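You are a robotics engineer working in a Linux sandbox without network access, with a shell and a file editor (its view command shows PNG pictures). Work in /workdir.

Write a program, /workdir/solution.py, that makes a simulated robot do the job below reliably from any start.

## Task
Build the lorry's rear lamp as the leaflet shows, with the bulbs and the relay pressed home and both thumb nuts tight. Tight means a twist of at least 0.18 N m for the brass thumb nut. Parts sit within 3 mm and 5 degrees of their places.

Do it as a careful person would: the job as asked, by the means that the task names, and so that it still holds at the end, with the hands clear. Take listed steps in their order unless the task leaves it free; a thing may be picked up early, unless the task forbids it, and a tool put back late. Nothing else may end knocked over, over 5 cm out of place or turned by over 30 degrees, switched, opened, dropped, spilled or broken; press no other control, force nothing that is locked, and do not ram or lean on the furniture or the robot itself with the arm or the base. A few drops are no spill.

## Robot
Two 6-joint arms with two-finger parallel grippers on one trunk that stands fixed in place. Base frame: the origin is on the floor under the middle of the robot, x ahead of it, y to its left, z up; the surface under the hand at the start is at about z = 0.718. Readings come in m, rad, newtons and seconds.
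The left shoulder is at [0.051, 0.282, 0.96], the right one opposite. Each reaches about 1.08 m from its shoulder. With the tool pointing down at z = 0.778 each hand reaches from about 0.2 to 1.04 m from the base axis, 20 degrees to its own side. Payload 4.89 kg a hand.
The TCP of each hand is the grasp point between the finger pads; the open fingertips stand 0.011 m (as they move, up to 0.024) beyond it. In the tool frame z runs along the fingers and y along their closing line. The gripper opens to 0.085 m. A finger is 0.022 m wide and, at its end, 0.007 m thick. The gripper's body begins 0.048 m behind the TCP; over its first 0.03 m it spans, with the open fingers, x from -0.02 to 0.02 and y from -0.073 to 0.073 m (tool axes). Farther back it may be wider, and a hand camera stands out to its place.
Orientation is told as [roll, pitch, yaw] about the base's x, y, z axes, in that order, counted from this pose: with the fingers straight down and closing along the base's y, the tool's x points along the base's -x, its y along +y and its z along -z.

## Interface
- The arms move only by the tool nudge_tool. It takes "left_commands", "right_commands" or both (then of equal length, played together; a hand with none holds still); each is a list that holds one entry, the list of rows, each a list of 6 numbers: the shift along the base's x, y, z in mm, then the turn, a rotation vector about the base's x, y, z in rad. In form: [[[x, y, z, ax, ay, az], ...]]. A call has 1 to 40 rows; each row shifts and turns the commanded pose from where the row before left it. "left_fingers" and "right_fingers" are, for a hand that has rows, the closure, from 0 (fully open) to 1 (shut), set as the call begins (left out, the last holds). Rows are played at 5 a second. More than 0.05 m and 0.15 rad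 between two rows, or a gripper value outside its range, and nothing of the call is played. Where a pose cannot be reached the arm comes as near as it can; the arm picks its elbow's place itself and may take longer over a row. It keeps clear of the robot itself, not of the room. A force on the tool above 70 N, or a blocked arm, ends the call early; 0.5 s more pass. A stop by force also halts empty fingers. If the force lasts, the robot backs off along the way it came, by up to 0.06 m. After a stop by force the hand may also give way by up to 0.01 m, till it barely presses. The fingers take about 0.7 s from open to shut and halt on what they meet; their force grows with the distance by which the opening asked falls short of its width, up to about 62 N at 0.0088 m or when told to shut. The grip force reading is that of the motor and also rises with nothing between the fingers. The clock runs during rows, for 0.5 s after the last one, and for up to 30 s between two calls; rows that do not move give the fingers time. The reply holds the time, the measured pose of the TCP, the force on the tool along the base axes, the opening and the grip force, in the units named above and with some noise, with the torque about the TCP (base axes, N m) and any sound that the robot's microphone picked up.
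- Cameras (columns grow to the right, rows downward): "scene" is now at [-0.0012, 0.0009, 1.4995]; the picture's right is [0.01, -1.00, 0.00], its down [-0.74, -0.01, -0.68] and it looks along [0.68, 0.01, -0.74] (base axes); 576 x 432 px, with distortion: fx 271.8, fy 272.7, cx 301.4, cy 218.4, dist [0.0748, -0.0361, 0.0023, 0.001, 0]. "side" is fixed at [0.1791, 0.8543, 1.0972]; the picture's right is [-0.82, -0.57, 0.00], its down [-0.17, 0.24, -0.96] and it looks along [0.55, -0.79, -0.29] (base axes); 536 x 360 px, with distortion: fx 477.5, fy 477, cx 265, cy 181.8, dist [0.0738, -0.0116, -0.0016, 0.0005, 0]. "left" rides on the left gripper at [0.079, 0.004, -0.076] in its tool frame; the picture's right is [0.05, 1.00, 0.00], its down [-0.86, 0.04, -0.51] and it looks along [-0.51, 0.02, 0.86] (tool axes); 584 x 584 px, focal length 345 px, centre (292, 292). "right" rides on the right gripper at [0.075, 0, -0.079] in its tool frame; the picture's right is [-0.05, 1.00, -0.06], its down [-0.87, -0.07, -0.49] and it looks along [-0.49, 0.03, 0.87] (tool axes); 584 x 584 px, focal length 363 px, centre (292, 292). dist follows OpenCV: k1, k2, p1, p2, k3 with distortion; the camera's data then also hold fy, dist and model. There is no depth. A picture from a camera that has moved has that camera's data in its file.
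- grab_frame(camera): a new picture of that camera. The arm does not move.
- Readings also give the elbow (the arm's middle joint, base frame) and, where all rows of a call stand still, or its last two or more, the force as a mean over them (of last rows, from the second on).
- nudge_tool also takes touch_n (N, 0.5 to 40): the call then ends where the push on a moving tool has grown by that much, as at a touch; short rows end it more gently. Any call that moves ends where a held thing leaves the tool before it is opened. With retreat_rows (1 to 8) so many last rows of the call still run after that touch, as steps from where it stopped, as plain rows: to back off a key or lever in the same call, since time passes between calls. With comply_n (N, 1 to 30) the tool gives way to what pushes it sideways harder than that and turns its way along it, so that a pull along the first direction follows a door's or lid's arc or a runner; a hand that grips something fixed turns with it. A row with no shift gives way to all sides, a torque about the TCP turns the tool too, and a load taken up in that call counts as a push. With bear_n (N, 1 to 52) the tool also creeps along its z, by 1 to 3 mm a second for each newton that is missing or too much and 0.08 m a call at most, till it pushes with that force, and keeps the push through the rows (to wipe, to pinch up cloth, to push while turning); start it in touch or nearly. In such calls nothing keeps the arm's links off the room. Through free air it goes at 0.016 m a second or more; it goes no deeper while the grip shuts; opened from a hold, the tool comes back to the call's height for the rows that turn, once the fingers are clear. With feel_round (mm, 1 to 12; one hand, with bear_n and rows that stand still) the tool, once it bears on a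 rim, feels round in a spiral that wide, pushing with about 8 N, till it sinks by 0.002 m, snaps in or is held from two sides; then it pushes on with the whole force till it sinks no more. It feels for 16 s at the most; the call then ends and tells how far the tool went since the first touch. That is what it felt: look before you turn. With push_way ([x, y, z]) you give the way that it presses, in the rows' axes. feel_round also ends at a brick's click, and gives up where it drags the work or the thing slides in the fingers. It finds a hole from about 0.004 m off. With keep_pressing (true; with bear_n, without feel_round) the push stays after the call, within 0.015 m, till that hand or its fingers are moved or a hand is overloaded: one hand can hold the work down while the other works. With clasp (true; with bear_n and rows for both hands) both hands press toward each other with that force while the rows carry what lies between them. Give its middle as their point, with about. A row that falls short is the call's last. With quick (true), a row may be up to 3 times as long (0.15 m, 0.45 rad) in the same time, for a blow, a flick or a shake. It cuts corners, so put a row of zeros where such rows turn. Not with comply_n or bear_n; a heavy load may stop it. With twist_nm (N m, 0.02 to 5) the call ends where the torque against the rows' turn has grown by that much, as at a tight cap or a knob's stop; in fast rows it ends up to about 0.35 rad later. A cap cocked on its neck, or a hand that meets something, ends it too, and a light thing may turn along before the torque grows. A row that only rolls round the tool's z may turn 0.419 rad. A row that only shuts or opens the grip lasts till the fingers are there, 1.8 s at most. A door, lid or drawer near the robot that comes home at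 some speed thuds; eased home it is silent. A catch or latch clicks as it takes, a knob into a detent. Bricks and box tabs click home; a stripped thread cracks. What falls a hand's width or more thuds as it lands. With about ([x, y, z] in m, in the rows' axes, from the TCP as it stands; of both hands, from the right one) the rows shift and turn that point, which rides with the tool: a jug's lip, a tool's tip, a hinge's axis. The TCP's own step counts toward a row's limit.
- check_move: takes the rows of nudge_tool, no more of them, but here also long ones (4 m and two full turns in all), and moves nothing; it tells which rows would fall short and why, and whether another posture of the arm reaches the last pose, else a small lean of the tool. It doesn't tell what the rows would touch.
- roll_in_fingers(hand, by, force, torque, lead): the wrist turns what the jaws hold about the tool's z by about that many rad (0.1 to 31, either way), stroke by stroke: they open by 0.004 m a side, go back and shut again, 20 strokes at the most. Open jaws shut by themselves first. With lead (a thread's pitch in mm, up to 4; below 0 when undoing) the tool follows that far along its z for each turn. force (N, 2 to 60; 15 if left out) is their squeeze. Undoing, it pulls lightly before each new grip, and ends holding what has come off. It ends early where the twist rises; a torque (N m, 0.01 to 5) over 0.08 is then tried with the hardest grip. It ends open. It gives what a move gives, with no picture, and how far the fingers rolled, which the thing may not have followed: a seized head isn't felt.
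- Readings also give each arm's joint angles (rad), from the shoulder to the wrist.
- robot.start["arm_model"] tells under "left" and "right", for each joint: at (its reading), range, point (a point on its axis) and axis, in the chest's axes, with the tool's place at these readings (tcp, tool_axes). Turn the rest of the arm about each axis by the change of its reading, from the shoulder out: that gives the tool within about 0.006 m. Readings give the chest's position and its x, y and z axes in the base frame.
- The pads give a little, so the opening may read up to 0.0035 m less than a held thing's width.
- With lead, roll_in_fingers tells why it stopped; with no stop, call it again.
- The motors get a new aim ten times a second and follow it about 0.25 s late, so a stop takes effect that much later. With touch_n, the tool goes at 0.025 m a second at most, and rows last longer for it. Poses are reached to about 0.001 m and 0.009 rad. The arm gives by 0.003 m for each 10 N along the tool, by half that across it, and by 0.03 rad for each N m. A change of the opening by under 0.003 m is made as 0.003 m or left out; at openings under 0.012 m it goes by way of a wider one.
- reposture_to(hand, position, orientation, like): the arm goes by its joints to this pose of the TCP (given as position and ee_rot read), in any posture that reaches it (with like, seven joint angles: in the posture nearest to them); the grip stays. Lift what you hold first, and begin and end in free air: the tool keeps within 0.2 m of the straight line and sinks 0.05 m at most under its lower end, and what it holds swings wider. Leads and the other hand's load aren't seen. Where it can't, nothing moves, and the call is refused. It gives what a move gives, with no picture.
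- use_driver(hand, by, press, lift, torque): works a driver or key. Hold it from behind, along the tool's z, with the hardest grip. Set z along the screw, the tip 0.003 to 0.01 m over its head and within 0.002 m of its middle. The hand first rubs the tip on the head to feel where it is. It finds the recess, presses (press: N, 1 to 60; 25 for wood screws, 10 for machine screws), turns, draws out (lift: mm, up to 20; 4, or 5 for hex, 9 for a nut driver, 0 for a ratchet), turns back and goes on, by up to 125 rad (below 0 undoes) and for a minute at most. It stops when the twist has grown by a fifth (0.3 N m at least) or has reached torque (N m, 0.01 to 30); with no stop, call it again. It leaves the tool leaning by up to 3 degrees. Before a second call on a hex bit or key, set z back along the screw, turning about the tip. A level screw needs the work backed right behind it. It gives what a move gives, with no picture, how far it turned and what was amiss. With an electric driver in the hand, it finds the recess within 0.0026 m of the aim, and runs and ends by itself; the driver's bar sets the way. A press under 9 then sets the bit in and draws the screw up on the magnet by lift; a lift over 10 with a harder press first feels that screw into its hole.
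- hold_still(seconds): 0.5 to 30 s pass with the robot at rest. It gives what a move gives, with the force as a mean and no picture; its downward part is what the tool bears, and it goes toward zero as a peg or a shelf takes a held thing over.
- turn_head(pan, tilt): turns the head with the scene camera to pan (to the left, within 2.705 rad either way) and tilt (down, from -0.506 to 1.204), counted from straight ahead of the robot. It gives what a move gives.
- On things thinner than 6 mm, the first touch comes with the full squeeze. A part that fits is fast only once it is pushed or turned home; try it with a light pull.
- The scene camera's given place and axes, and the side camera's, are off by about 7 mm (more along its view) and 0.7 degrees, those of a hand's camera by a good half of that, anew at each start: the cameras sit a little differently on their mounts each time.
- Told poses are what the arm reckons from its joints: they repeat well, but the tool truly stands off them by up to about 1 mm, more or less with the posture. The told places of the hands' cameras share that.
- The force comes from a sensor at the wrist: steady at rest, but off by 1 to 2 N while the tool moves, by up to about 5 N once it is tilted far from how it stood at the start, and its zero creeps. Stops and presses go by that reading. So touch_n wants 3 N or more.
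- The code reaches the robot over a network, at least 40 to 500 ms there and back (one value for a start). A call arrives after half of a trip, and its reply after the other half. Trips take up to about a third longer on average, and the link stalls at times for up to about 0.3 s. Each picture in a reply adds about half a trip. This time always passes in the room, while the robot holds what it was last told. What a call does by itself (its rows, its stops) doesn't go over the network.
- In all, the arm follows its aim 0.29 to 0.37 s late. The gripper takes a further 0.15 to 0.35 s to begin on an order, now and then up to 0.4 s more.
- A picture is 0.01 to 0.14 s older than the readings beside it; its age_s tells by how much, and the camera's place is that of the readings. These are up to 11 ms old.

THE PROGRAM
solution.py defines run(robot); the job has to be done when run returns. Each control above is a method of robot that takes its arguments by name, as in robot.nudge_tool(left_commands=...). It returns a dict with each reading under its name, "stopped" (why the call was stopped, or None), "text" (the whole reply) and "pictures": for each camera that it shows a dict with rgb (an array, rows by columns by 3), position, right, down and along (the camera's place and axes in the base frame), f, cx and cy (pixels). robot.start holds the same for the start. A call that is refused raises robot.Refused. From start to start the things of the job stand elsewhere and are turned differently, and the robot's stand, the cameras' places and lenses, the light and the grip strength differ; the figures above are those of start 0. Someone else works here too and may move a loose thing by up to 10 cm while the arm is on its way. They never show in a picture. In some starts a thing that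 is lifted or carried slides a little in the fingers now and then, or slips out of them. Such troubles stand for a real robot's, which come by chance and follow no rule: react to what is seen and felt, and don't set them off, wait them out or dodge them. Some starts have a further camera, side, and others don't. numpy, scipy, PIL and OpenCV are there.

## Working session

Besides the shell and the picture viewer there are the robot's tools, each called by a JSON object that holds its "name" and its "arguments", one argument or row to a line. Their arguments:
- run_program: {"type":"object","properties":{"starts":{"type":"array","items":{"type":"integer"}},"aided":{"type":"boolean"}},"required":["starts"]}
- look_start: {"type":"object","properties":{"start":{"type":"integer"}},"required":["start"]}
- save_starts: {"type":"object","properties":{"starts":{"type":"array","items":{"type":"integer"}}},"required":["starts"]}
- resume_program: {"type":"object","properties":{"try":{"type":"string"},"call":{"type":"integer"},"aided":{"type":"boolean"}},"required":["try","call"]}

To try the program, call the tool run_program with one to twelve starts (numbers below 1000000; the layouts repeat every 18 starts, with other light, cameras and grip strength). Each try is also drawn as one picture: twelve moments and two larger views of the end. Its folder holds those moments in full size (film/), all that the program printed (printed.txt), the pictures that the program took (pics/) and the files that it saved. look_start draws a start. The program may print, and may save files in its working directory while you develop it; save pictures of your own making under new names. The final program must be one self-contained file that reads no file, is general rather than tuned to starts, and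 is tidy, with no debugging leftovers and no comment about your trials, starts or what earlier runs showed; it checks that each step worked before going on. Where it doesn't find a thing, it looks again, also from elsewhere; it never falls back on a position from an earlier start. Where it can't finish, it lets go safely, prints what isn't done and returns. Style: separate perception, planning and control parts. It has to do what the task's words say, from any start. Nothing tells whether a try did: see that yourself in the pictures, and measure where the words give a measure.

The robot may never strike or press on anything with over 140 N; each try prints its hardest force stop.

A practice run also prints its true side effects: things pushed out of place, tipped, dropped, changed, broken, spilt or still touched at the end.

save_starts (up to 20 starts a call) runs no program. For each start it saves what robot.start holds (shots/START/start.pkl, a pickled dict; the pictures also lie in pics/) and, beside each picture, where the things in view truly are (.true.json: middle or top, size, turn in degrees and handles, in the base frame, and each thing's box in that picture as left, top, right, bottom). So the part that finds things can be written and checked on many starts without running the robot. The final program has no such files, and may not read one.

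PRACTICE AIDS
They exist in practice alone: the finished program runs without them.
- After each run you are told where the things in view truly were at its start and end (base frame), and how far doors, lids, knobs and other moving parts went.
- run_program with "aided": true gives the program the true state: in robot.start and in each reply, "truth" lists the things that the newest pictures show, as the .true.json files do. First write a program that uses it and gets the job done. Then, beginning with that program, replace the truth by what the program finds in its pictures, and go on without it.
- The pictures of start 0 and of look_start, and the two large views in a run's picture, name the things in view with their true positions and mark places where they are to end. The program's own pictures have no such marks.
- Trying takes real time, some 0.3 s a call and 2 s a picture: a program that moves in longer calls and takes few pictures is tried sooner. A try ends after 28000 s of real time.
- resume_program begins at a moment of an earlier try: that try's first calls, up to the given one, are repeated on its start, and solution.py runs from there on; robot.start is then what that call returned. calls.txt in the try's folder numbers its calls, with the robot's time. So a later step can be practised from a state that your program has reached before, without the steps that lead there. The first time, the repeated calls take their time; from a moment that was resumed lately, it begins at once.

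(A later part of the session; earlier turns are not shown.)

```bash
cd /workdir; cat dev/logger.py dev/trace.py dev/fake.py dev/mk.sh dev/lg.sh dev/lib.py
```

```text
import pickle as _pk
np.set_printoptions(precision=2,suppress=True,linewidth=220)
_LOG=open('log.txt','w')
def log(*a): print(*a,file=_LOG,flush=True)
class Logged:
    def __init__(s,r):
        s.all={}; s.r=r; s.Refused=r.Refused; s.n=0; s.f=open('calls.pkl','wb'); s.start=r.start; s.truth=r.start.get('truth'); s.dump('start',{},r.start)
    def dump(s,name,kw,rep):
        rep=dict(rep)
        if rep.get('pictures'): rep['pictures']={c:dict(p,rgb=cv2.imencode('.png',np.ascontiguousarray(p['rgb']))[1]) for c,p in rep['pictures'].items()}
        _pk.dump((name,kw,rep),s.f); s.f.flush()
    def __getattr__(s,name):
        def f(**kw):
            rep=getattr(s.r,name)(**kw); s.n+=1; s.dump(name,kw,rep)
            if name=='grab_frame': s.truth=rep.get('truth'); s.all.update({(t['name'],tuple(t['centre'])):t for t in s.truth or []})
            h=kw.get('hand') or ('left' if 'left_commands' in kw else 'right' if 'right_commands' in kw else None)
            o={k:(round(v,3) if isinstance(v,float) else v) for k,v in kw.items() if 'commands' not in k and k!='hand'}
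            t='  #%d %s %s'%(s.n,name[:5],o or '')
            if h and h+'_position' in rep:
                if h+'_commands' in kw: t+=' %drows'%len(kw[h+'_commands'][0])
                ex={k:v for k,v in rep.items() if not k.startswith(('left','right','chest','head','time','stopped','text','pictures','truth'))}
                t+=' %s t%.0f p%s r%s F%s T%s op%.1f g%.0f %s %s'%(h[0],rep['time'],np.array(rep[h+'_position'])*1000,np.round(np.array(rep[h+'_ee_rot'])/DEG,1),np.array(rep[h+'_wrist_force']),np.array(rep[h+'_wrist_torque']),rep[h+'_opening']*1000,rep[h+'_gripper_force'],ex or '',(rep['stopped'] or '').replace("; the commanded pose now lies on the row's line, as far along as the tool got",''))
            log(' '.join(t.split()))
            return rep
        return f

import time as _time
MID={'bezel':5,'lens':28,'reflector':13,'relay':9.5,'thumb nut':7.5,'bulb':23.5}
_R=[None]; _SITE=[None]
def drawn(site,p): return site.frame.to_local(p)/site.kit.mm
def vs_truth(kind,pose):
    if pose is None: return 'None'
    site=_SITE[0]; m=pose.to_world([0,0,MID[kind.name]*site.kit.mm]); ts=[t for t in (_R[0].truth or []) if kind.name in t['name']]
    o='at%s t%.0f'%(drawn(site,m).round(1),angle_between(pose.z,EZ)/DEG)
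    if ts:
        t=min(ts,key=lambda t:norm(m-t['centre'])); o+=' err%s T%s'%(((m-t['centre'])*1000).round(1),t['tilt'])
    return ' '.join(o.split())
def _wrap(owner,name,after=None,before=None):
    f=owner[name] if isinstance(owner,dict) else getattr(owner,name)
    def g(*a,**k):
        if before: before(*a,**k)
        t=_time.process_time()
        try: r=f(*a,**k)
        except (Mishap,Trouble) as e:
            log('!!',name,type(e).__name__,e,'#%d'%_R[0].n); raise
        if after: after(r,*a,**k)
        return r
    owner.__setitem__(name,g) if isinstance(owner,dict) else setattr(owner,name,g)
G=globals()
def _n(): return '#%d'%_R[0].n
def _ex(r,site,part,views): _SITE[0]=site; log('EXAMINE',_n(),part.kind.name,vs_truth(part.kind,r),'s%.2f'%match(part.kind.shape,r,views) if r else 'was '+vs_truth(part.kind,part.pose)); _keep('examine',kind=part.kind.name,guess=part.pose,pose=r)
_wrap(G,'examine',_ex)
def _seen(r,kit,kind,pose,view):
    shape=kit.globe if kind is kit.bulb else kind.shape; ray=unit(kind.middle(pose)-view.eye.p); ac=unit(cross(ray,view.eye.y))
    P,s=fit(shape,pose,[view],freedoms([0.002*ac,0.002*cross(ray,ac)]))
    log('SEEN' if r else 'NOTSEEN',_n(),kind.name,vs_truth(kind,pose),'s%.2f'%s,((P.p-pose.p)*1000).round(1)); _keep('seen',kind=kind.name,pose=pose,r=r)
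_wrap(G,'seen_at',_seen)
def _inh(r,kind,held,view):
    log('INHAND',_n(),kind.name,vs_truth(kind,view.tool@held),'s%.2f'%match(kind.shape,view.tool@held,[view]),'' if r is held else 'MOVED '+vs_truth(kind,view.tool@r)+' s%.2f'%match(kind.shape,view.tool@r,[view])); _keep('inhand',kind=kind.name,held=held,pose=r)
_wrap(G,'in_the_hand',_inh)
def _pl(p,arms,site,part,seat,shunned=()):
    log('PLAN',part.kind.name,p and '%s c%.1f tilt%d/%d w%.0f op%.0f/%.0f %s'%('LR'[arms.index(p.arm)],p.cost,round(angle_between(p.pick.tool.z,-EZ)/DEG),round(angle_between(p.put.tool.z,-EZ)/DEG),p.grip.width*1000,p.pick.opening*1000,p.put.opening*1000,'seat' if p.place is seat else drawn(site,p.place.pose.p).round()))
_wrap(G,'plan_transfer',_pl)
_KF=open('keep.pkl','wb')
def _keep(what,**k): _pk.dump((what,_R[0].n,{a:((b.p,b.R) if isinstance(b,Pose) else b) for a,b in k.items()}),_KF); _KF.flush()
def _su(site,sc):
    _SITE[0]=site; log('SITE',site.frame.p*1000,bearing(site.frame.x)/DEG,site.kit.scale,[h.bias*1000 for h in sc.arms.hands])
    _keep('site',frame=site.frame,scale=site.kit.scale,**{h.side:h.mount_error for h in sc.arms.hands},bias={h.side:h.bias for h in sc.arms.hands})
    keep=_R[0].truth; _R[0].truth=list(_R[0].all.values())
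    for p in site.parts: log('FOUND',p.kind.name,vs_truth(p.kind,p.pose))
    _R[0].truth=keep
_wrap(Scout,'set_up',_su)
_wrap(Scout,'measure_housing',lambda r,s,h:log('CAL',_n(),h.side,r[0].p*1000,bearing(r[0].x)/DEG,r[1]))
_wrap(Scout,'search',lambda r,s,part,attempt,tried:log('SEARCH',_n(),attempt,part.kind.name,vs_truth(part.kind,part.pose)))
for _m in ('take','set_down','press_home','tighten','bring'): _wrap(Fitter,_m)
_wrap(Fitter,'lower',lambda r,s,hand,tool,rim,reach:log('LOWER',_n(),r,((hand.tool.p-tool.p)*1000).round(1)))
_wrap(G,'do_step',before=lambda f,kind,colour,seat:log('==== STEP',kind.name,colour or '',_n(),'t%.0f'%f.arms.hands[0].readings['time']))
_run=run
def run(robot):
    _R[0]=Logged(robot)
    try: _run(_R[0])
    except Exception:
        import traceback; log(traceback.format_exc()); raise
    log('END')
# dry run of solution.py with an ideal kinematic robot, stale pictures and stubbed perception (catches crashes only)
import sys,os,pickle,json,numpy as np
from scipy.spatial.transform import Rotation as Rt
s=int(sys.argv[1]); chaos=float(sys.argv[2]) if len(sys.argv)>2 else 0; st=pickle.load(open(f'/workdir/shots/{s}/start.pkl','rb')); rng=np.random.default_rng(s)
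truth=list({(t['name'],tuple(t['centre'])):t for c in ('scene','left','right') for t in json.load(open(f'/workdir/shots/{s}/pics/000_{c}.true.json'))['things']}.values())
class Fake:
    class Refused(Exception): pass
    def __init__(f): f.start=dict(st,truth=truth); f.r={k:v for k,v in st.items() if k not in('pictures','arm_model')}; f.pics=0
    def nudge_tool(f,**kw):
        stop=None; fr=sys._getframe(); names=[]
        while fr: names.append(fr.f_code.co_name); fr=fr.f_back
        for h in ('left','right'):
            if h+'_commands' in kw:
                rows=np.array(kw[h+'_commands'][0]); k=3 if kw.get('quick') else 1
                assert len(rows)<=40 and np.linalg.norm(rows[:,:3],axis=1).max()<=50*k and np.linalg.norm(rows[:,3:],axis=1).max()<=.15*k,rows
                R=Rt.from_euler('xyz',f.r[h+'_ee_rot']); d=rows[:,:3].sum(0)/1000
                for r in rows: R=Rt.from_rotvec(r[3:])*R
                if kw.get('touch_n') and (('lower' in names and 'shift' in names) or 'feel_top' in names): d[2]+=0.008+0.015*(rng.random()<chaos*3); stop='touch'
                f.r[h+'_ee_rot']=list(R.as_euler('xyz')); f.r[h+'_position']=list(np.array(f.r[h+'_position'])+d); f.r['time']+=len(rows)*.2+.8
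                if h+'_fingers' in kw:
                    grip='take' in names and 'set_fingers' in names
                    f.r[h+'_opening']=.085*(1-kw[h+'_fingers'])+0.005*grip; f.r[h+'_gripper_force']=20*grip
                elif rng.random()<chaos: f.r[h+'_gripper_force']=0
        return dict(f.r,stopped=stop,heard='snap' if rng.random()<.3 else None)
    def hold_still(f,**kw): return dict(f.r,stopped=None)
    def turn_head(f,**kw): return dict(f.r,stopped=None)
    def roll_in_fingers(f,**kw): return dict(f.r,stopped='the twist at the wrist rose to the torque asked for' if rng.random()<.5 else None,**{'fingers rolled':20})
    def grab_frame(f,camera): f.pics+=1; return dict(pictures={camera:st['pictures'][camera]},truth=truth)
os.makedirs('/tmp/fk%d'%s,exist_ok=True); os.chdir('/tmp/fk%d'%s); g={}
src=open('/workdir/solution.py').read(); stub='''
_h=[t for t in TRUTH if 'housing' in t['name']][0]; _sc=_h['size'][0]/0.33; _S=Pose(np.r_[_h['centre'][:2],_h['foot_top_z'][0]+0.015*_sc],turn(EZ*_h['yaw']*DEG))
def calibrate(views,guess): return Pose(),_S,_sc,np.ones(len(views))
def find_parts(site,parts,*a,**k):
    for p,t in zip(parts,sorted([t for t in TRUTH if parts[0].kind.name in t['name']],key=lambda t:t['name'])):
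        p.pose=p.kind.resting(turn(EZ*t['yaw']*DEG)@turn(EY*p.kind.tilts[0]*DEG),site.floor(np.array(t['centre']))+EZ*0.01*(p.kind.name=='bezel'))
def examine(site,part,views): return part.pose if RNG.random()>CHAOS else None
def _ok(f,r): return lambda *a:(f(*a),r(*a))[1]
seen_at=_ok(seen_at,lambda *a:RNG.random()>CHAOS); in_the_hand=_ok(in_the_hand,lambda *a:[x for x in a if isinstance(x,Pose)][0])
'''
i=src.find('\nimport pickle as _pk'); i=len(src) if i<0 else i
g.update(TRUTH=truth,RNG=rng,CHAOS=chaos); exec(compile(src[:i],'/workdir/solution.py','exec'),g); exec(stub,g); exec(src[i:],g); r=Fake(); g['run'](r); print('time',r.r['time'],'pics',r.pics)
cd /workdir; if [ "$1" = final ]; then cat src/*.py > solution.py; else cat src/*.py dev/logger.py dev/trace.py $1 > solution.py; fi; python3 -m py_compile solution.py
cd /workdir; R=runs/$1; grep -v -E "(nudge +[0-9]+rows.*F\[ ?-?[01]\.[0-9]? +-?[01]\.[0-9]? +-?[01]\..* g[0-9]+$|grab_|'quick.*g[0-9]+$)" $R/log.txt | sed -e "s/the force on the tool changed by as much as was asked/TOUCH/; s/; the commanded pose is now the measured one//; s/stopped in row/@/; s/(left hand)//; s/(right hand)//; s/, 'push_way': .0, 0, -1.//; s/'the \(right\|left\) tool went since the first touch': //; s/nudge //; s/'//g; s/\(right\|left\)_fingers/f/" | cut -c1-${2:-300}
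import glob,pickle,sys,os
for _f in sorted(glob.glob('/workdir/src/[a-y]_*.py')): exec(compile(open(_f).read(),_f,'exec'))
np.set_printoptions(precision=2,suppress=True,linewidth=200)
R0=np.diag([-1.,1.,-1.])
CAL=pickle.load(open('/workdir/dev/cal.pkl','rb'))
def mount(e): return Pose(e[:3]*1e-3,turn(e[3:6]*1e-3))
def load(f,h,m=Pose()):
    d=pickle.load(open(f,'rb')); l=d['last']
    v=View(d['pic'],m,Pose(l[h+'_position'],Rotation.from_euler('xyz',l[h+'_ee_rot']).as_matrix()@R0),l[h+'_opening']); v.d=d
    return v
def draw(view,items,zoom=3,size=None,label='',mask=False):
    """crop round first item with outline dots"""
    lines=[Outline(s,p,view,5) for s,p in items]
    uv=np.vstack([l.uv for l in lines]+[view.project(items[0][1].p)[None]]); c=(uv.min(0)+uv.max(0))/2; r=np.ptp(uv,axis=0).max()/2*1.15+8
    W=size or int(2*r*zoom); z=W/(2*r)
    M=np.array([[z,0,W/2-c[0]*z],[0,z,W/2-c[1]*z]]); src=view.rgb[:,:,::-1].copy()
    if mask: src[...,2]=np.where(view.clear>0,src[...,2],np.minimum(src[...,2].astype(int)+50,255))
    im=cv2.warpAffine(src,M,(W,W),flags=cv2.INTER_CUBIC)
    for l in lines:
        for p,e in zip(l.uv,l.evidence(l.uv)):
            q=(M@np.r_[p,1]*16).round().astype(int); cv2.circle(im,tuple(q),18,(0,255,0) if e>0.4 else (255,0,255),-1,cv2.LINE_AA,4)
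    cv2.putText(im,label,(3,14),0,.5,(0,255,255),1,cv2.LINE_AA)
    return im
def sheet(ims,cols,out='/workdir/pics/m.png'):
    ims=list(ims); H=max(i.shape[0] for i in ims);W=max(i.shape[1] for i in ims)
    ims=[cv2.copyMakeBorder(i,0,H-i.shape[0],0,W-i.shape[1],cv2.BORDER_CONSTANT) for i in ims]
    while len(ims)%cols: ims.append(np.zeros_like(ims[0]))
    cv2.imwrite(out,np.vstack([np.hstack(ims[i:i+cols]) for i in range(0,len(ims),cols)]))
def calls(run):
    out=[]; f=open('/workdir/runs/%s/calls.pkl'%run,'rb')
    while True:
        try: out.append(pickle.load(f))
        except EOFError: return out
def unpic(p): return dict(p,rgb=cv2.imdecode(p['rgb'],1))
exec(open('/workdir/dev/cals.txt').read())
def cal(s,h):
    c=np.array(CALS[s,h]); return Pose(c[:3],turn(c[3:6])),Pose(c[6:9],turn(EZ*c[9])),Kit(c[10])
def views_of(run,mounts=None):
    s=int(run.split('start')[1]); rd={}; out={}
    for i,(n,kw,rep) in enumerate(calls(run)):
        if n!='grab_frame': rd.update(rep)
        elif kw['camera'] in ('left','right'):
            h=kw['camera']; m=mounts[h] if mounts else cal(s,h)[0]
            v=View(unpic(rep['pictures'][h]),m,Pose(rd[h+'_position'],Rotation.from_euler('xyz',rd[h+'_ee_rot']).as_matrix()@R0),rd[h+'_opening']); v.truth=rep.get('truth'); v.side=h; v.n=i; out[i]=v
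    return out
def crop(v,c,r,W=300):
    uv=v.project(np.array(c)); k=r*v.f[0]/v.depth(np.array(c)); z=W/2/k
    return cv2.warpAffine(v.rgb[:,:,::-1].copy(),np.array([[z,0,W/2-uv[0]*z],[0,z,W/2-uv[1]*z]]),(W,W),flags=cv2.INTER_CUBIC)
def dataset(run):
    L=open('/workdir/runs/%s/log.txt'%run).read().split('\n'); C={}
    for l in L:
        if l.startswith('CAL'): c=np.array(eval(l[l.index('['):l.index(']')+1])); C[l.split()[1]]=(Pose(c[:3],turn(c[3:6])),Pose(c[6:9],turn(EZ*c[9])),c[10])
    V=views_of(run,{h:c[0] for h,c in C.items()}); T={}
    for l in L:
        if l.startswith('VIEW'): w=l.split(); V[int(w[1])].tag=w[2:]
    for v in V.values():
        for t in v.truth:
            if any(k in t['name'] for k in ('reflector','bulb','lens','nut','relay','bezel','leaflet','housing')) and not any(norm(np.array(t['centre'])-u['centre'])<0.004 for u in T.values()): T[len(T)]=t
    return list(V.values()),C,list(T.values())
def ds(s):
    run=[os.path.basename(os.path.dirname(f)) for f in glob.glob('/workdir/runs/*_start%d/cal2.pkl'%s)][0]
    V,_,T=dataset(run); C=pickle.load(open('/workdir/runs/%s/cal2.pkl'%run,'rb'))
    S=Pose((C['left'][2]+C['right'][2])/2,C['left'][3])
    for v in V:
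        c=C[v.side]; v.told=v.told.shifted(S.p-c[2]); v.tool=v.tool.shifted(S.p-c[2]); v.eye=v.told@Pose(c[0],c[1]); v.mask_hand()
    return V,S,Kit((C['left'][4]+C['right'][4])/2),T
def closeups(V,t): return [v for v in V if v.tag[0]=='close' and norm(np.array(eval(v.tag[2]))-t['centre'])<0.004]
def keeps(run):
    out=[]; f=open('/workdir/runs/%s/keep.pkl'%run,'rb')
    while True:
        try: out.append(pickle.load(f))
        except EOFError: return out
MID={'bezel':5,'lens':28,'reflector':13,'relay':9.5,'thumb nut':7.5,'bulb':23.5}
class Run:
    def __init__(s,run):
        s.name=run; s.C=calls(run); s.K=keeps(run); s.s=[k for k in s.K if k[0]=='site'][0][2]; s.site=Site(Pose(*s.s['frame']),Kit(s.s['scale'])); s.kit=s.site.kit
        s.rd={}; rd={}
        for i,(n,kw,rep) in enumerate(s.C):
            if n!='grab_frame': rd=dict(rd,**rep)
            s.rd[i]=rd
    def kind(s,name): return getattr(s.kit,name.split()[-1])
    def view(s,i):
        n,kw,rep=s.C[i]; h=kw['camera']; rd=s.rd[i]; b=s.s['bias'][h]; p=unpic(rep['pictures'][h])
        v=View(dict(p,position=p['position']+b),Pose(*s.s[h]),Pose(rd[h+'_position']+b,Rotation.from_euler('xyz',rd[h+'_ee_rot']).as_matrix()@R0),rd[h+'_opening']); v.truth=rep.get('truth'); v.side=h; v.n=i
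        return v
    def before(s,i,k=1): return [s.view(j) for j in [j for j in range(i+1) if s.C[j][0]=='grab_frame'][-k:]]
def drawn(site,p): return site.frame.to_local(p)/site.kit.mm
```

```bash
cd /workdir; for i in 0 1 2 3 4 5 6 7 8 9 10 11; do echo $i $(tail -c 300 runs/011_start$i/printed.txt | tr '\n' ' '); done; ls runs | tr '\n' ' '; grep -n "==== STEP" runs/011_start0/log.txt
```

```text
0 Stopped: a bulb did not get to its seat: no grip has room. Not done: right bulb, left lens, middle lens, right lens, bezel, left thumb nut, right thumb nut, relay.
1 Stopped: a bulb is not to be found. Not done: left bulb, middle bulb, right bulb, left lens, middle lens, right lens, bezel, left thumb nut, right thumb nut, relay.
2 Stopped: a bezel is not to be found. Not done: bezel, left thumb nut, right thumb nut, relay.
3 Stopped: a bulb did not get to its seat: no grip has room. Not done: middle bulb, right bulb, left lens, middle lens, right lens, bezel, left thumb nut, right thumb nut, relay.
4 Stopped: a thumb nut is not to be found. Not done: right thumb nut, relay.
5 Stopped: a bulb is not to be found. Not done: left bulb, middle bulb, right bulb, left lens, middle lens, right lens, bezel, left thumb nut, right thumb nut, relay.
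6 Stopped: a relay did not get to its seat: it would not go in. Not done: relay.
7 Stopped: a bulb is not fast: it did not stand in its socket. Not done: middle bulb, right bulb, left lens, middle lens, right lens, bezel, left thumb nut, right thumb nut, relay.
8 Stopped: a relay did not get to its seat: it would not go in. Not done: relay.
9 The lamp is built.
10 Stopped: a relay did not get to its seat: it would not go in. Not done: relay.
11 The lamp is built.
002_start10 003_start0 004_start0 004_start12 004_start7 004_start9 005_start0 006_start0 007_start0 008_start0 010_start1 010_start2 010_start3 010_start4 010_start5 010_start6 011_start0 011_start1 011_start10 011_start11 011_start2 011_start3 011_start4 011_start5 011_start6 011_start7 011_start8 011_start9 97:==== STEP reflector  #80 t116
127:==== STEP reflector  #103 t181
156:==== STEP reflector  #125 t214
182:==== STEP bulb  #144 t246
225:==== STEP bulb  #179 t303
292:==== STEP bulb  #233 t392
```

```bash
cd /workdir; cat dev/t11.py dev/t12.py dev/u2.py dev/u9.py dev/tr.py dev/sh.py
```

```text
exec(open('/workdir/dev/lay.py').read().split("if __name__")[0])
import time
def truth_pose(site,t,kind,mid,az):
    R=turn(EZ*az)@turn(EY*t['tilt']*DEG)
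    if kind.name=='relay': R=R@turn(EZ*np.pi)
    if kind.name=='bezel': R=turn(EZ*t['yaw']*DEG)
    P=Pose(np.array(t['centre'])-R[:,2]*mid*site.kit.mm,R)
    if t['tilt'] in (0,80,81,90) and kind.name not in ('bezel','thumb nut') and not (kind.name=='bulb' and t['tilt']==0): P=kind.resting(R,site.floor(kind.middle(P)))
    return P
rng=np.random.default_rng(1)
for s in map(int,sys.argv[1:]):
    site,T=layout(s); kit=site.kit; mm=kit.mm; st=pickle.load(open(f'/workdir/shots/{s}/start.pkl','rb'))
    arms=[Arm(st['arm_model'][h],Pose(st['chest position'],np.array(st['chest axes']).T)) for h in('left','right')]
    site.others=[Solid.box(((-215, 215), (-10, 310), (-200, 5)), MM).placed(site.at(0,0.225/mm,-24)@Pose(R=turn(EX*60*DEG)))]
    seats={'reflector':[Place(site.at(*a,0),19*mm) for a in SOCKETS],'bulb':[Place(site.at(*a,2.6),16*mm,7.5*MM) for a in SOCKETS],'lens':[Place(site.at(*a,0),26*mm) for a in SOCKETS],
      'bezel':[Place(site.at(0,24,4),52*mm)],'nut':[Place(site.at(*a,20.7),6*mm) for a in STUDS],'relay':[Place(site.at(*RELAY_SOCKET,11),8*mm)]}
    todo=[]
    for kind,n,mid in ((kit.reflector,'reflector',13),(kit.bulb,'bulb',23.5),(kit.lens,'lens',28),(kit.bezel,'bezel',5),(kit.nut,'nut',7.5),(kit.relay,'relay',9.5)):
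        for t,seat in zip(sorted([t for t in T if n in t['name']],key=lambda t:t['name']),seats[n]):
            p=Part(kind); ob=site.obstacles()
            p.pose=max((truth_pose(site,t,kind,mid,az) for az in rng.uniform(0,6.3,40)),key=lambda P:min(ob.distances(P.to_world(kind.points)).min(),-0.0007)); site.parts.append(p); todo.append((p,seat))
    out=[]; t0=time.time()
    for p,seat in todo:
        o=p.kind.name[:3]
        for k in range(4):
            t1=time.time(); pl=plan_transfer(arms,site,p,seat)
            if not pl: o+=' NONE'; break
            o+=' %s%.1f/%d/%d/m%d'%('LR'[arms.index(pl.arm)],pl.cost,round(angle_between(pl.pick.tool.z,-EZ)/DEG),round(angle_between(pl.put.tool.z,-EZ)/DEG),round((pl.pick.opening-pl.grip.width)*1000))+('(%ds)'%(time.time()-t1) if time.time()-t1>2 else ''); p.pose=pl.place.pose
            if pl.place is seat: break
        p.pose=seat.pose; p.seated=True
        if not pl or k or pl.cost>1.5: out.append(o)
    print(s,'%ds'%(time.time()-t0),' | '.join(out),flush=True)
exec(open('/workdir/dev/lib.py').read())
import time
MID={'bezel':5,'lens':28,'reflector':13,'relay':9.5,'thumb nut':7.5,'bulb':23.5}
for s in map(int,sys.argv[1:]):
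    V,S,kit,T=ds(s); site=Site(S,kit); vs=[v for v in V if v.tag[0]!='close']; t0=time.time()
    sc=Scout(None,None); sc.site=site
    site.others=[find_leaflet(site,best_views(vs,site.at(0,230).p,0.2,8))]
    sc.find_missing(site.parts,vs,sc.tiles()); out=[]
    for p in site.parts:
        if not p.pose: out.append(p.kind.name+' MISSING'); continue
        m=p.pose.to_world([0,0,MID[p.kind.name]*kit.mm]); t=min(T,key=lambda t:norm(m-t['centre'])); o='%s e%.1f'%(p.kind.name[:3],norm(m-t['centre'])*1000)
        cv=closeups(V,t)
        if cv:
            P=examine(site,p,cv); o+=' -> %.1f s%.2f t%d/%d'%(norm(P.to_world([0,0,MID[p.kind.name]*kit.mm])-t['centre'])*1000,match(p.kind.shape,P,cv),round(angle_between(P.z,EZ)/DEG),t['tilt']) if P else ' REJ'
        out.append(o)
    print(s,round(time.time()-t0),np.sort([match(kit.housing,S,[v]) for v in vs])[::-1][[0,8,14,16]],spot_housing(View(unpic(calls('010_start%d'%s)[-1][2]['pictures']['scene'])),0.74)[1],' | '.join(out))
exec(open('/workdir/dev/lib.py').read())
R=Run('011_start0'); site=R.site; kit=R.kit; rd=R.rd[0]
arms=[Arm(rd['arm_model'][h],Pose(rd['chest position'],np.array(rd['chest axes']).T)) for h in ('left','right')]
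V=[R.view(i) for i in range(3,85) if R.C[i][0]=='grab_frame' and R.C[i][1]['camera']!='scene']
L=find_leaflet(site,best_views(V,site.at(0,230).p,0.2,8)); site.others=[L]
print(drawn(site,L.corners()).round())
print([ (t['name'],drawn(site,np.array(t['centre'])),t['size'],t['yaw']) for t in R.rd[0]['truth'] if 'leaf' in t['name']])
k=[k for k in R.K if k[0]=='examine' and k[1]==237][0][2]; pose=Pose(*k['pose'])
print(drawn(site,pose.p),drawn(site,kit.bulb.middle(pose)))
ob=site.obstacles(); fx=Obstacles(site.fixed); ot=Obstacles(site.others)
pose=Pose(pose.p, turn(EZ * bearing(pose.z)) @ turn(EY * angle_between(pose.z, EZ)))
for g in kit.bulb.grips:
    t=pose@g.pose
    if t.z[2]<-0.5: print('w%.0f tilt%.0f'%(g.width*1000,angle_between(t.z,-EZ)/DEG),'spare %.3f'%arms[0].spare(t),'fixed %.1f %.1f others %.1f'%(room_for(arms[0],t,g.width,fx)*1000,room_for(arms[0],t,g.width+.006,fx,beside=True)*1000,room_for(arms[0],t,g.width,ot)*1000))
exec(open('/workdir/dev/lib.py').read())
ims=[];RS={}
for a in sys.argv[1:]:
    s,n=a.split(':'); R=RS.get(s) or Run('011_start'+s); RS={s:R}; k=[k for k in R.K if k[0]=='examine' and k[1]==int(n)][0][2]; g=R.kit.bulb.middle(Pose(*k['guess']))
    for v in R.before(int(n),2):
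        t=min([t for t in v.truth if 'bulb' in t['name']],key=lambda t:norm(g-t['centre']))
        im=crop(v,t['centre'],.04,210); cv2.putText(im,a+' T%d'%t['tilt'],(3,14),0,.5,(0,255,255)); ims.append(im)
sheet(ims,6)
exec(open('/workdir/dev/lib.py').read())
def keeps(run):
    out=[]; f=open('/workdir/runs/%s/keep.pkl'%run,'rb')
    while True:
        try: out.append(pickle.load(f))
        except EOFError: return out
run=os.path.basename(sorted(glob.glob('/workdir/runs/'+sys.argv[1]))[-1]); C=calls(run); K=keeps(run)
s=[k for k in K if k[0]=='site'][0][2]; site=Site(Pose(*s['frame']),Kit(s['scale']))
pat=sys.argv[2].split(','); lo,hi=(map(int,sys.argv[3].split('-')) if len(sys.argv)>3 else (0,10**6)); last={}
for i,(n,kw,rep) in enumerate(C):
    if lo<=i<=hi and n=='grab_frame':
        for t in rep.get('truth') or []:
            if any(p in t['name'] for p in pat):
                c=drawn(site,np.array(t['centre'])).round(1); key=(t['name'],tuple(c),t.get('tilt'))
                if key not in last: print(i,t['name'],c,{k:v for k,v in t.items() if k in('tilt','turn','yaw','size')}); last[key]=1
exec(open('/workdir/dev/lib.py').read())
run=os.path.basename(sorted(glob.glob('/workdir/runs/'+sys.argv[1]+'*'))[-1]); C=calls(run); cols=int(sys.argv[2]); W=int(sys.argv[3]); ims=[]
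for a in sys.argv[4:] or [str(i) for i,c in enumerate(C) if c[0]=='grab_frame']:
    n,*c=a.split(':'); im=unpic(list(C[int(n)][2]['pictures'].values())[0])['rgb'][:,:,::-1]
    if c: x,y,r=map(int,c[0].split(',')); im=im[max(y-r,0):y+r,max(x-r,0):x+r]
    im=cv2.resize(im,(W,W*im.shape[0]//im.shape[1]),interpolation=cv2.INTER_AREA if W<im.shape[1] else cv2.INTER_CUBIC); cv2.putText(im,n,(3,14),0,.5,(0,255,255),1); ims.append(im)
sheet(ims,cols)
```

View /workdir/start0/pics/000_scene.png

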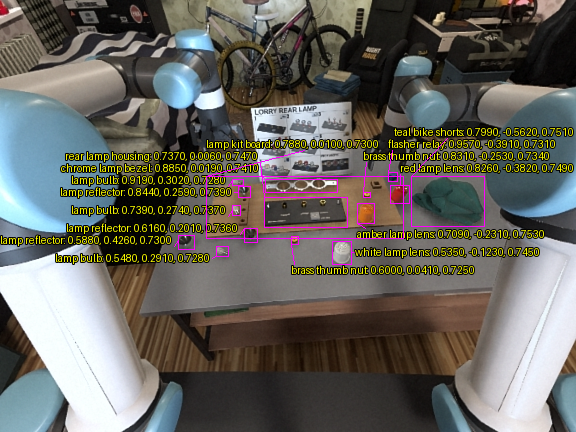

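```bash
cd /workdir; sh dev/lg.sh 011_start9 210 | awk '/STEP bulb/{c++} c==1' | head -50; sh dev/lg.sh 011_start9 210 | awk '/STEP bezel/{c++} c==1' | head -120
```

```text
==== STEP bulb  #143 t235
EXAMINE #147 bulb at[-450. 23.6 -12.4] t80 err[ 0.4 -0.6 1.4] T81 s0.33
PLAN bulb L c3.1 tilt45/35 w25 op41/41 seat
#149 2rows l t247 p[680.5 529.5 783.2] r[-0.5 45.3 -0.5] F[ 1. 2.2 -0.9] T[-0.11 0.17 0.25] op41.3 g0
#150 2rows l t248 p[680.5 529.5 783.2] r[-0.4 44.8 -0.4] F[ 0.8 2. -0.9] T[-0.09 0.15 0.22] op41.3 g0
SEEN #151 bulb at[-450. 23.6 -12.4] t80 err[ 0.4 -0.6 1.4] T81 s0.49 [-0.4 -0.1  0. ]
#152 {touch_n: 5} 8rows l t250 p[680.5 529.5 746. ] r[-0.4 44.8 -0.4] F[ 1.2 2. -0.5] T[-0.09 0.14 0.23] op41.3 g0
#153 {f: 0.761} 2rows l t253 p[680.5 529.4 746. ] r[-0.4 44.8 -0.9] F[ 1.2 1.8 -0.7] T[-0.08 0.15 0.21] op24.8 g21
#154 1rows l t254 p[680.5 529.4 746. ] r[-0.4 44.8 -0.9] F[ 1.2 2. -0.7] T[-0.1 0.16 0.24] op24.8 g21
INHAND #156 bulb at[-79.9 24.4 58.6] t0 err[-1. 0.4 1.6] T2 s0.08 
#157 {touch_n: 5} 3rows l t261 p[693.2 170.5 809.9] r[ 0.2 -35.1 -15.2] F[-0.6 -0.7 1.3] T[0.05 0.05 0.06] op24.8 g21
#161 {touch_n: 5} 10rows l t267 p[692.3 170.9 790.5] r[ -0.4 -34.9 -14.8] F[-1.2 -0.4 1.6] T[ 0.04 -0.06 0.07] op24.8 g21 @ 8 : TOUCH
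LOWER #161 True [-0.4  0.3  2.3]
#163 {f: 0.514} 2rows l t269 p[692.1 170.9 798.5] r[ -0.2 -35.4 -15. ] F[-0.9 -0.7 1.3] T[0.06 0. 0.05] op41.6 g0
SEEN #166 bulb at[-80. 24. 26.] t0 err[ 0.7 -0.5 0.4] T0 s0.37 [-0.2 -0.1 -0.2]
#172 {touch_n: 4} 13rows l t282 p[706.9 167.4 812.7] r[ -0.2 -0.2 -15.1] F[-0.2 -0.1 1.6] T[0.04 0.01 0.01] op0.0 g42 @ 12 : TOUCH
#173 1rows l t283 p[707.2 167.4 812.5] r[ -0.1 -0.3 -15.1] F[-1.1 0.3 6. ] T[ 0.04 -0.02 0.01] op0.0 g42
#174 1rows l t284 p[707.5 167.4 812.4] r[ -0.1 -0.3 -15.1] F[-1.8 0.7 10.6] T[0.08 0.04 0.02] op0.0 g42
#175 1rows l t285 p[707.3 167.4 812.3] r[ 0. -0.4 -15.1] F[-1.3 0.6 14.6] T[0.12 0.03 0.02] op0.0 g42
#176 1rows l t286 p[707.7 167.4 812. ] r[ 0. -0.6 -15.1] F[-1.5 1.4 20.2] T[0.1 0.01 0.02] op0.0 g43
#177 1rows l t286 p[708.6 167.2 811.5] r[ 0.1 -0.6 -15.1] F[-0.8 1.2 23.9] T[0.12 0.04 0.03] op0.0 g44
#178 1rows l t287 p[707.6 167.2 810.9] r[ 0.1 -0.6 -15.1] F[-4.5 2.3 28.7] T[0.19 0.07 0.01] op0.0 g43 {heard: snap}
SEEN #180 bulb at[-80. 24. 23.5] t0 err[ 0.7 -0.5 -1.1] T0 s0.45 [0.1 0.1 0. ]
==== STEP bezel  #377 t678
EXAMINE #382 bezel at[-17.3 169.1 -0.6] t0 err[ 0.6 -0.5 0.1] T0 s0.42
PLAN bezel L c1.4 tilt0/0 w71 op85/85 seat
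SEEN #385 bezel at[-17.3 169.1 -0.6] t0 err[ 0.6 -0.5 0.1] T0 s0.32 [-0.4  0.3 -0. ]
#386 {touch_n: 5} 8rows l t697 p[854. 119.3 749.5] r[ 0.1 0.5 -121.1] F[ 0.2 -0.1 0.7] T[0.01 0.05 0.01] op84.8 g0
#387 {f: 0.222} 2rows l t698 p[854.1 119.3 749.6] r[ 0. 0.4 -121.1] F[ 0.5 -0.3 1.2] T[0.04 0.05 0.02] op70.3 g22
INHAND #390 bezel at[-0.2 23.4 76.8] t0 err[0.7 0.2 0.6] T1 s0.17 
#391 {touch_n: 5} 3rows l t709 p[716.1 92.5 814.8] r[-0.1 -0.1 66.9] F[ 0.1 0.3 -0.9] T[-0.04 0.01 0.01] op70.3 g22
#393 {touch_n: 5} 22rows l t715 p[717.9 92.6 759.9] r[-0.1 0. 66.9] F[0.6 0.2 0.5] T[-0.05 0.05 0. ] op70.3 g22 @ 22 : TOUCH
LOWER #393 True [0.1 0.2 0.9]
#395 {f: 0.0} 2rows l t717 p[717.9 92.6 760.4] r[-0.1 -0.1 66.9] F[0. 0.2 0.2] T[-0.03 0.01 0. ] op85.1 g0
NOTSEEN #398 bezel at[-0. 24. 9.] t0 err[ 0.4 1. -0.4] T0 s0.13 [ 0.3 -0.4 -0.2]
EXAMINE #402 bezel at[ 0.6 23.9 9. ] t0 err[ 0.3 0.4 -0.4] T0 s0.29
==== STEP thumb nut  #402 t725
EXAMINE #407 thumb nut at[338.4 341.7 -16.5] t0 err[-0. -0.5 0.4] T0 s0.67
PLAN thumb nut R c3.5 tilt35/35 w26 op42/42 seat
SEEN #412 thumb nut at[338.4 341.7 -16.5] t0 err[-0. -0.5 0.4] T0 s0.66 [-0.1  0.1 -0.1]
#413 {touch_n: 5} 6rows r t745 p[1059.7 -208. 747.2] r[ 0.2 -34.9 14.5] F[ 0.3 -1. 1.5] T[0.1 0.19 0.16] op41.6 g0
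#414 {f: 0.756} 2rows r t747 p[1059.6 -208.1 747.2] r[ 0.2 -34.9 14.5] F[ 0.5 -1.1 1.8] T[0.11 0.24 0.17] op25.1 g21
INHAND #417 thumb nut at[-145.9 24.9 50.9] t0 err[0.5 0.3 1. ] T0 s0.26 
#418 {touch_n: 5} 3rows r t758 p[691.3 236.1 802.5] r[ 0. -35. -30.] F[ 0.7 -1.1 0.1] T[0.13 0.18 0.07] op25.1 g21
#421 {touch_n: 5} 7rows r t762 p[690. 236.8 793. ] r[ 0.1 -35.1 -30. ] F[ 1. -1. 1.5] T[0.12 0.15 0.08] op25.1 g20 @ 7 : TOUCH
LOWER #421 True [-0.3  0.3  1.6]
#423 {f: 0.509} 2rows r t765 p[690. 236.8 792.9] r[ 0.2 -35. -30.1] F[ 0.9 -0.8 0.3] T[0.11 0.19 0.06] op42.2 g0
SEEN #426 thumb nut at[-146.5 24. 28.2] t0 err[ 0.6 -0.3 -0.4] T0 s0.47 [ 0.5 -0.3  1.1]
#430 {touch_n: 5} 8rows l t780 p[699. 231.9 784.9] r[ 0.2 0.2 -74.9] F[ 0.4 -0.1 1. ] T[0.02 0.07 0.01] op35.6 g0
#432 roll_ {by: 20, force: 15, torque: 0.3, lead: 1.0} l t846 p[698.8 232.6 784.1] r[ 1. -0.2 -154.7] F[ 0.5 -0.3 0.5] T[0.04 0.09 0. ] op38.0 g0 {fingers rolled: 17.104, strokes: 6}
#433 {touch_n: 5} 1rows l t847 p[698.9 232.4 784.2] r[ 0.1 0.1 -154.7] F[0.4 0.5 0.2] T[-0.07 0.07 0. ] op38.0 g0
#436 roll_ {by: 20, force: 15, torque: 0.3, lead: 1.0} l t913 p[698.3 232.1 784.4] r[ -0.4 0.2 -154.5] F[ 0.5 -0.1 0. ] T[0.01 0.09 0.01] op38.3 g0 {fingers rolled: 15.708, strokes: 6}
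#437 {touch_n: 5} 1rows l t914 p[698.3 232.2 784.4] r[ 0.1 0. -154.5] F[0.5 0.2 0.4] T[-0.02 0.08 0.01] op38.3 g0
#438 roll_ {by: 20, force: 15, torque: 0.3, lead: 1.0} l t974 p[698.7 232.2 783. ] r[ -0.3 -0.1 -23.1] F[0.4 0.2 0.1] T[-0.02 0.06 0.01] op38.9 g0 {fingers rolled: 11.153, strokes: 6} the twist at the wrist ros
SEEN #440 thumb nut at[-146.5 24. 21.5] t0 err[ 0.6 -0.3 -0. ] T0 s0.52 [ 0.5 -0.7  0.5]
==== STEP thumb nut  #440 t976
EXAMINE #445 thumb nut at[213.3 148.1 -7.5] t0 err[ 0.9 -0.2 0.3] T0 s0.60
PLAN thumb nut R c0.5 tilt0/0 w26 op42/42 seat
SEEN #448 thumb nut at[213.3 148.1 -7.5] t0 err[ 0.9 -0.2 0.3] T0 s0.65 [ 0.1 -0.1  0.1]
#449 {touch_n: 5} 6rows r t995 p[ 864.3 -106.1 755.1] r[-0.1 0.1 15.9] F[ 0.5 0.3 -0.2] T[-0.04 0.06 -0.01] op41.6 g0
#453 {f: 0.756} 2rows r t1000 p[ 863.5 -106.4 754.2] r[ 0.4 0. 15.9] F[ 0.7 0.1 -0.3] T[-0.01 0.07 -0.02] op25.1 g26
INHAND #456 thumb nut at[146.6 23.9 50.6] t0 err[ 0. -0.8 0.7] T0 s0.35 
#457 {touch_n: 5} 3rows r t1006 p[734. -55.8 799.7] r[ 0.2 -0.1 74.9] F[ 0.7 0.5 -0.9] T[-0.07 0.09 -0.02] op25.1 g25
#459 {touch_n: 5} 7rows r t1009 p[733.9 -55.8 790.7] r[ 0.2 -0.1 74.9] F[ 0. 0.2 -0.1] T[-0.01 0. 0. ] op25.1 g24 @ 6 : TOUCH
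LOWER #459 True [-0.2 -0.2  1.4]
#460 1rows r t1010 p[733.9 -55.8 790.7] r[ 0.2 -0.1 74.9] F[ 0.6 0.6 -2.7] T[-0.03 0. 0. ] op25.1 g24
#461 {f: 0.509} 2rows r t1011 p[734.1 -55.8 791.4] r[ 0.2 -0.1 74.9] F[ 0.5 0.4 -0.7] T[-0.04 0.07 0. ] op42.2 g0
SEEN #464 thumb nut at[146.5 24. 28.2] t0 err[ 1.1 -0.7 -0.4] T0 s0.46 [0.5 0.8 0.6]
#467 {touch_n: 5} 8rows r t1019 p[734.1 -55.5 786.9] r[-0.2 0.1 90.1] F[ 0.1 -0.1 -0.4] T[ 0.03 0.01 -0.01] op36.3 g0
#469 roll_ {by: 20, force: 15, torque: 0.3, lead: 1.0} r t1088 p[734. -55. 783.8] r[ 0.8 -0.2 -129.4] F[ 0.5 0.2 -0.3] T[-0.03 0.08 -0.02] op38.0 g0 {fingers rolled: 19.548, strokes: 7}
#470 {touch_n: 5} 1rows r t1089 p[734.1 -54.9 785.9] r[ -0.3 0. -129.4] F[ 0. -0.1 -0.8] T[ 0.03 0. -0.03] op38.0 g0
#472 roll_ {by: 20, force: 15, torque: 0.3, lead: 1.0} r t1154 p[733.5 -55.2 785.3] r[ 0.8 0.1 -129.5] F[ 0.5 -0.1 -0.4] T[ 0.03 0.07 -0.02] op38.3 g0 {fingers rolled: 15.708, strokes: 6}
#473 {touch_n: 5} 1rows r t1155 p[733.7 -56.1 785.6] r[ 0. 0. -129.5] F[ 0.2 0.2 -0.5] T[-0.03 0.04 -0.02] op38.3 g0
#477 roll_ {by: 20, force: 15, torque: 0.3, lead: 1.0} r t1208 p[733.7 -55.2 785.7] r[ 0.5 0.5 -33.6] F[ 1. 0.1 -0.2] T[-0.02 0.12 -0.04] op38.0 g0 {fingers rolled: 8.447, strokes: 5} the twist at the wrist ros
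SEEN #479 thumb nut at[146.5 24. 21.5] t0 err[ 1.1 -0.7 -0. ] T0 s0.45 [ 0.4 -0.   0.2]
==== STEP relay  #479 t1209
EXAMINE #483 relay at[312.2 175.1 -1. ] t90 err[ 0.4 -1. 0.7] T90 s0.69
PLAN relay R c2.4 tilt0/0 w28 op44/44 [ 332. -195.  -10.]
SEEN #485 relay at[312.2 175.1 -1. ] t90 err[ 0.4 -1. 0.7] T90 s0.78 [-0.4  0.2 -0.3]
#486 {touch_n: 5} 6rows r t1221 p[ 896.1 -195.4 767.7] r[ 0. -0.1 -40.1] F[ 0.5 0. -0.5] T[-0.01 0.06 0. ] op43.9 g0
#488 {f: 0.733} 2rows r t1224 p[ 897.3 -195.1 768. ] r[ 0.1 -0.1 -40.6] F[ 0.6 -0.2 -0.3] T[ 0.03 0.06 -0.01] op28.1 g26
INHAND #491 relay at[ 330.8 -205.2 6.8] t90 err[ 1.5 -0.2 1.4] T90 s0.09 
#492 {touch_n: 5} 3rows r t1231 p[ 524.8 -264.1 763.7] r[ 0. 0.1 -0.3] F[ 0.5 0.2 -1. ] T[-0.02 0.07 0. ] op27.7 g25
#493 {touch_n: 5} 5rows r t1232 p[ 525. -264.1 759.4] r[ 0. 0.1 -0.3] F[0.8 0.1 0. ] T[-0.02 0.07 0. ] op27.7 g25 @ 4 : TOUCH
LOWER #493 True [-0.1 -0.   0.5]
#495 {f: 0.486} 2rows r t1235 p[ 524.8 -264.1 760. ] r[ 0. 0.1 -0.3] F[ 0.6 -0.2 -0.1] T[0.02 0.07 0. ] op43.6 g0
EXAMINE #501 relay at[ 331.3 -205.4 -10. ] t90 err[ 0.4 -0.7 0.8] T90 s0.59
PLAN relay R c3.8 tilt35/55 w28 op44/44 [340. 140.   0.]
SEEN #503 relay at[ 331.3 -205.4 -10. ] t90 err[ 0.4 -0.7 0.8] T90 s0.66 [-0.2  0.2 -0.3]
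#504 {touch_n: 5} 8rows r t1249 p[ 513.9 -263.8 747.6] r[ -0.1 -35.2 -0.9] F[ 0.5 -1.1 1.3] T[0.12 0.21 0.15] op43.6 g0
#507 {f: 0.733} 2rows r t1253 p[ 512.9 -264. 747.5] r[ -0.2 -35.1 -0.9] F[ 0.7 -1.2 1.4] T[0.14 0.25 0.14] op28.1 g26
#509 27rows r t1260 p[ 874.1 -246.2 797. ] r[ -0.1 55.2 -83.2] F[1. 0.6 2.6] T[-0.32 -0.02 0.15] op28.1 g25
INHAND #510 relay at[339.2 141. 37.2] t0 err[ 0.2 -0.6 -0.5] T1 s0.15 
#511 {touch_n: 5} 3rows r t1262 p[ 874.3 -246.1 785.2] r[ 0. 55.1 -83.1] F[1.7 1. 3.3] T[-0.42 0.04 0.24] op28.1 g25
#512 2rows r t1263 p[ 873.3 -247.2 785.1] r[ 0. 55.1 -83.1] F[1.4 0.8 3.3] T[-0.41 0.02 0.22] op28.1 g25
#513 {touch_n: 5} 8rows r t1265 p[ 873.5 -247.2 769.5] r[ 0. 55.1 -83. ] F[1.4 0.4 3.9] T[-0.33 -0.02 0.17] op28.1 g25 @ 8 : TOUCH
LOWER #513 True [ 0.3 -0.2 -0.1]
#514 1rows r t1266 p[ 873.5 -247.1 769.5] r[ 0. 55.1 -83.1] F[1.4 0.6 3.4] T[-0.37 0.02 0.2 ] op28.1 g26
#515 {f: 0.486} 2rows r t1268 p[ 873.5 -247.1 769.5] r[ 0. 55.1 -83.1] F[1.3 0.7 3.1] T[-0.34 0.01 0.21] op43.6 g0
#516 1rows r t1268 p[ 873.5 -247.1 769.5] r[ 0. 55.1 -83.1] F[1.3 0.8 2.9] T[-0.34 0.03 0.2 ] op43.6 g0
#517 5rows r t1270 p[ 873.5 -247.3 809.7] r[ 0. 55.1 -83. ] F[1.3 0.9 2.5] T[-0.29 0.04 0.18] op43.6 g0
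SEEN #518 relay at[340. 140. 9.5] t0 err[ 0.3 -0.5 0.1] T0 s0.81 [-0.2  0.4  0.1]
EXAMINE #522 relay at[339.7 140.7 9.5] t0 err[ 1. -0.1 0.1] T0 s0.75
PLAN relay R c0.3 tilt0/0 w28 op44/44 seat
SEEN #527 relay at[339.7 140.7 9.5] t0 err[ 1. -0.1 0.1] T0 s0.82 [0.2 0.  0.1]
#528 {touch_n: 5} 8rows r t1285 p[ 872.5 -231.2 772.8] r[0. 0.3 6.6] F[ 0.6 -0.1 0.1] T[0.01 0.04 0. ] op44.6 g0
#529 {f: 0.733} 2rows r t1286 p[ 872.5 -231.2 772.9] r[0. 0.3 6.6] F[ 0.5 -0.1 0.5] T[ 0. 0.03 -0.01] op27.7 g24
INHAND #532 relay at[ 39.3 -41.8 44.9] t0 err[0.5 0.5 0.1] T0 s0.51 
#533 {touch_n: 5} 3rows r t1293 p[657.3 41.7 796.7] r[0. 0.2 7. ] F[ 0.1 -0.2 0. ] T[ 0.03 0.01 -0.01] op27.7 g23
#535 {touch_n: 5} 8rows r t1296 p[656.5 41.1 790.2] r[ 0.1 -0.2 7. ] F[ 0.2 1.2 -2. ] T[ 0.04 0.11 -0.03] op27.7 g23 @ 4 : TOUCH
#536 {bear_n: 8, feel_round: 4} 2rows r t1302 p[656.6 41.9 786.7] r[-1.3 0. 7.4] F[ 0. -0.1 0.5] T[ 0.04 0.01 -0.03] op27.7 g23 {[0.0001, 0.0012, -0.0019]} @ 2 : it sank and bears again, or is held from two sid
#537 {touch_n: 5} 4rows r t1303 p[656.6 41.9 786.7] r[-1.3 0. 7.4] F[ 0.3 -0.4 -0.3] T[ 0.08 -0.03 -0.03] op27.7 g23 @ 3 : TOUCH
#538 {bear_n: 8, feel_round: 4} 2rows r t1310 p[656.4 41.3 785.7] r[-0.2 -0.5 7.5] F[-0.2 0.4 0.4] T[ 0.11 -0.03 0.01] op27.7 g23 {[-0.0002, -0.0008, -0.0006]} @ 2 : it sank and bears again, or is held from two
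LOWER #538 False [-0.5  0.5  2.5]
#539 4rows r t1312 p[656.5 41.2 803.6] r[-0.3 0. 7. ] F[ 1.8 0.5 -12.5] T[ 0. 0.32 -0.28] op28.1 g23
INHAND #540 relay at[ 39.7 -42.4 40.7] t0 err[ 1. 0. -0.1] T3 s0.59 
#541 {touch_n: 5} 3rows r t1313 p[655.8 40.5 798.7] r[ 0. -0.1 7.2] F[-2.9 -1.6 -7.5] T[-0.04 0.15 -0.02] op28.1 g24 @ 3 : TOUCH
#542 {touch_n: 5} 8rows r t1315 p[655.8 40.2 788. ] r[0. 0. 7.4] F[-4.5 -2.7 -3.8] T[-0.08 0.21 -0.01] op27.7 g23 @ 6 : TOUCH
#543 {bear_n: 8, feel_round: 6} 2rows r t1333 p[653.5 39.4 785.6] r[ 0.6 -4.2 6.2] F[ 0.5 -13.3 9.5] T[-0.45 0.09 0.03] op27.7 g24 {[-0.0024, -0.0006, -0.0023]}
#544 {touch_n: 5} 4rows r t1334 p[653.6 39.4 785.6] r[ 0.5 -4.1 6.1] F[-1.7 -1.4 -1.2] T[-0.02 0.12 0. ] op27.7 g23 @ 3 : TOUCH
LOWER #544 True [-3.3 -1.4  2.4]
#546 {f: 0.486} 2rows r t1336 p[653.6 39.4 785.6] r[ 0.5 -4.1 6.1] F[ 0.4 -0.3 -0.3] T[0.05 0.04 0. ] op43.6 g0
SEEN #549 relay at[ 40. -42. 20.] t0 err[ 3.4 0.8 -2.5] T0 s0.44 [ 0.1 -0.7 -0. ]
#552 {touch_n: 4} 13rows r t1345 p[656.4 41.3 808. ] r[ 0.1 -0.1 30.2] F[0.4 0. 0.4] T[-0.01 0.03 -0.02] op0.0 g42 @ 10 : TOUCH
#553 1rows r t1346 p[656.3 41.3 807.9] r[ 0.1 -0.1 30.2] F[-0.5 -0.4 3.9] T[-0.05 0.09 -0.03] op0.0 g42
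#554 1rows r t1347 p[656.4 41.4 807.9] r[ 0.1 -0.1 30.2] F[-1.6 -1.2 10.3] T[-0.09 0.17 -0.02] op0.0 g43
#555 1rows r t1348 p[656.5 41.5 807.8] r[ 0.1 0. 30.2] F[-2.5 -1.5 14.2] T[-0.13 0.2 -0.02] op0.0 g42
#556 1rows r t1348 p[656.7 41.3 807.8] r[ 0.2 0. 30.2] F[-3.6 -0.8 20.3] T[-0.12 0.29 0. ] op0.0 g43
#557 1rows r t1349 p[656.8 41.6 807.5] r[ 0.1 0.1 30.2] F[-4.1 -2.4 24.1] T[-0.19 0.38 0.01] op0.0 g43
#558 1rows r t1350 p[657.1 41.8 804.6] r[ 0.1 0.1 30.3] F[-4.6 -2.8 24.4] T[-0.18 0.47 0.03] op0.0 g43 {heard: snap}
SEEN #560 relay at[ 40. -42. 17.5] t0 err[ 2.4 0.8 -2. ] T1 s0.40 [-1.1 -0.4 -0.7]
END
```

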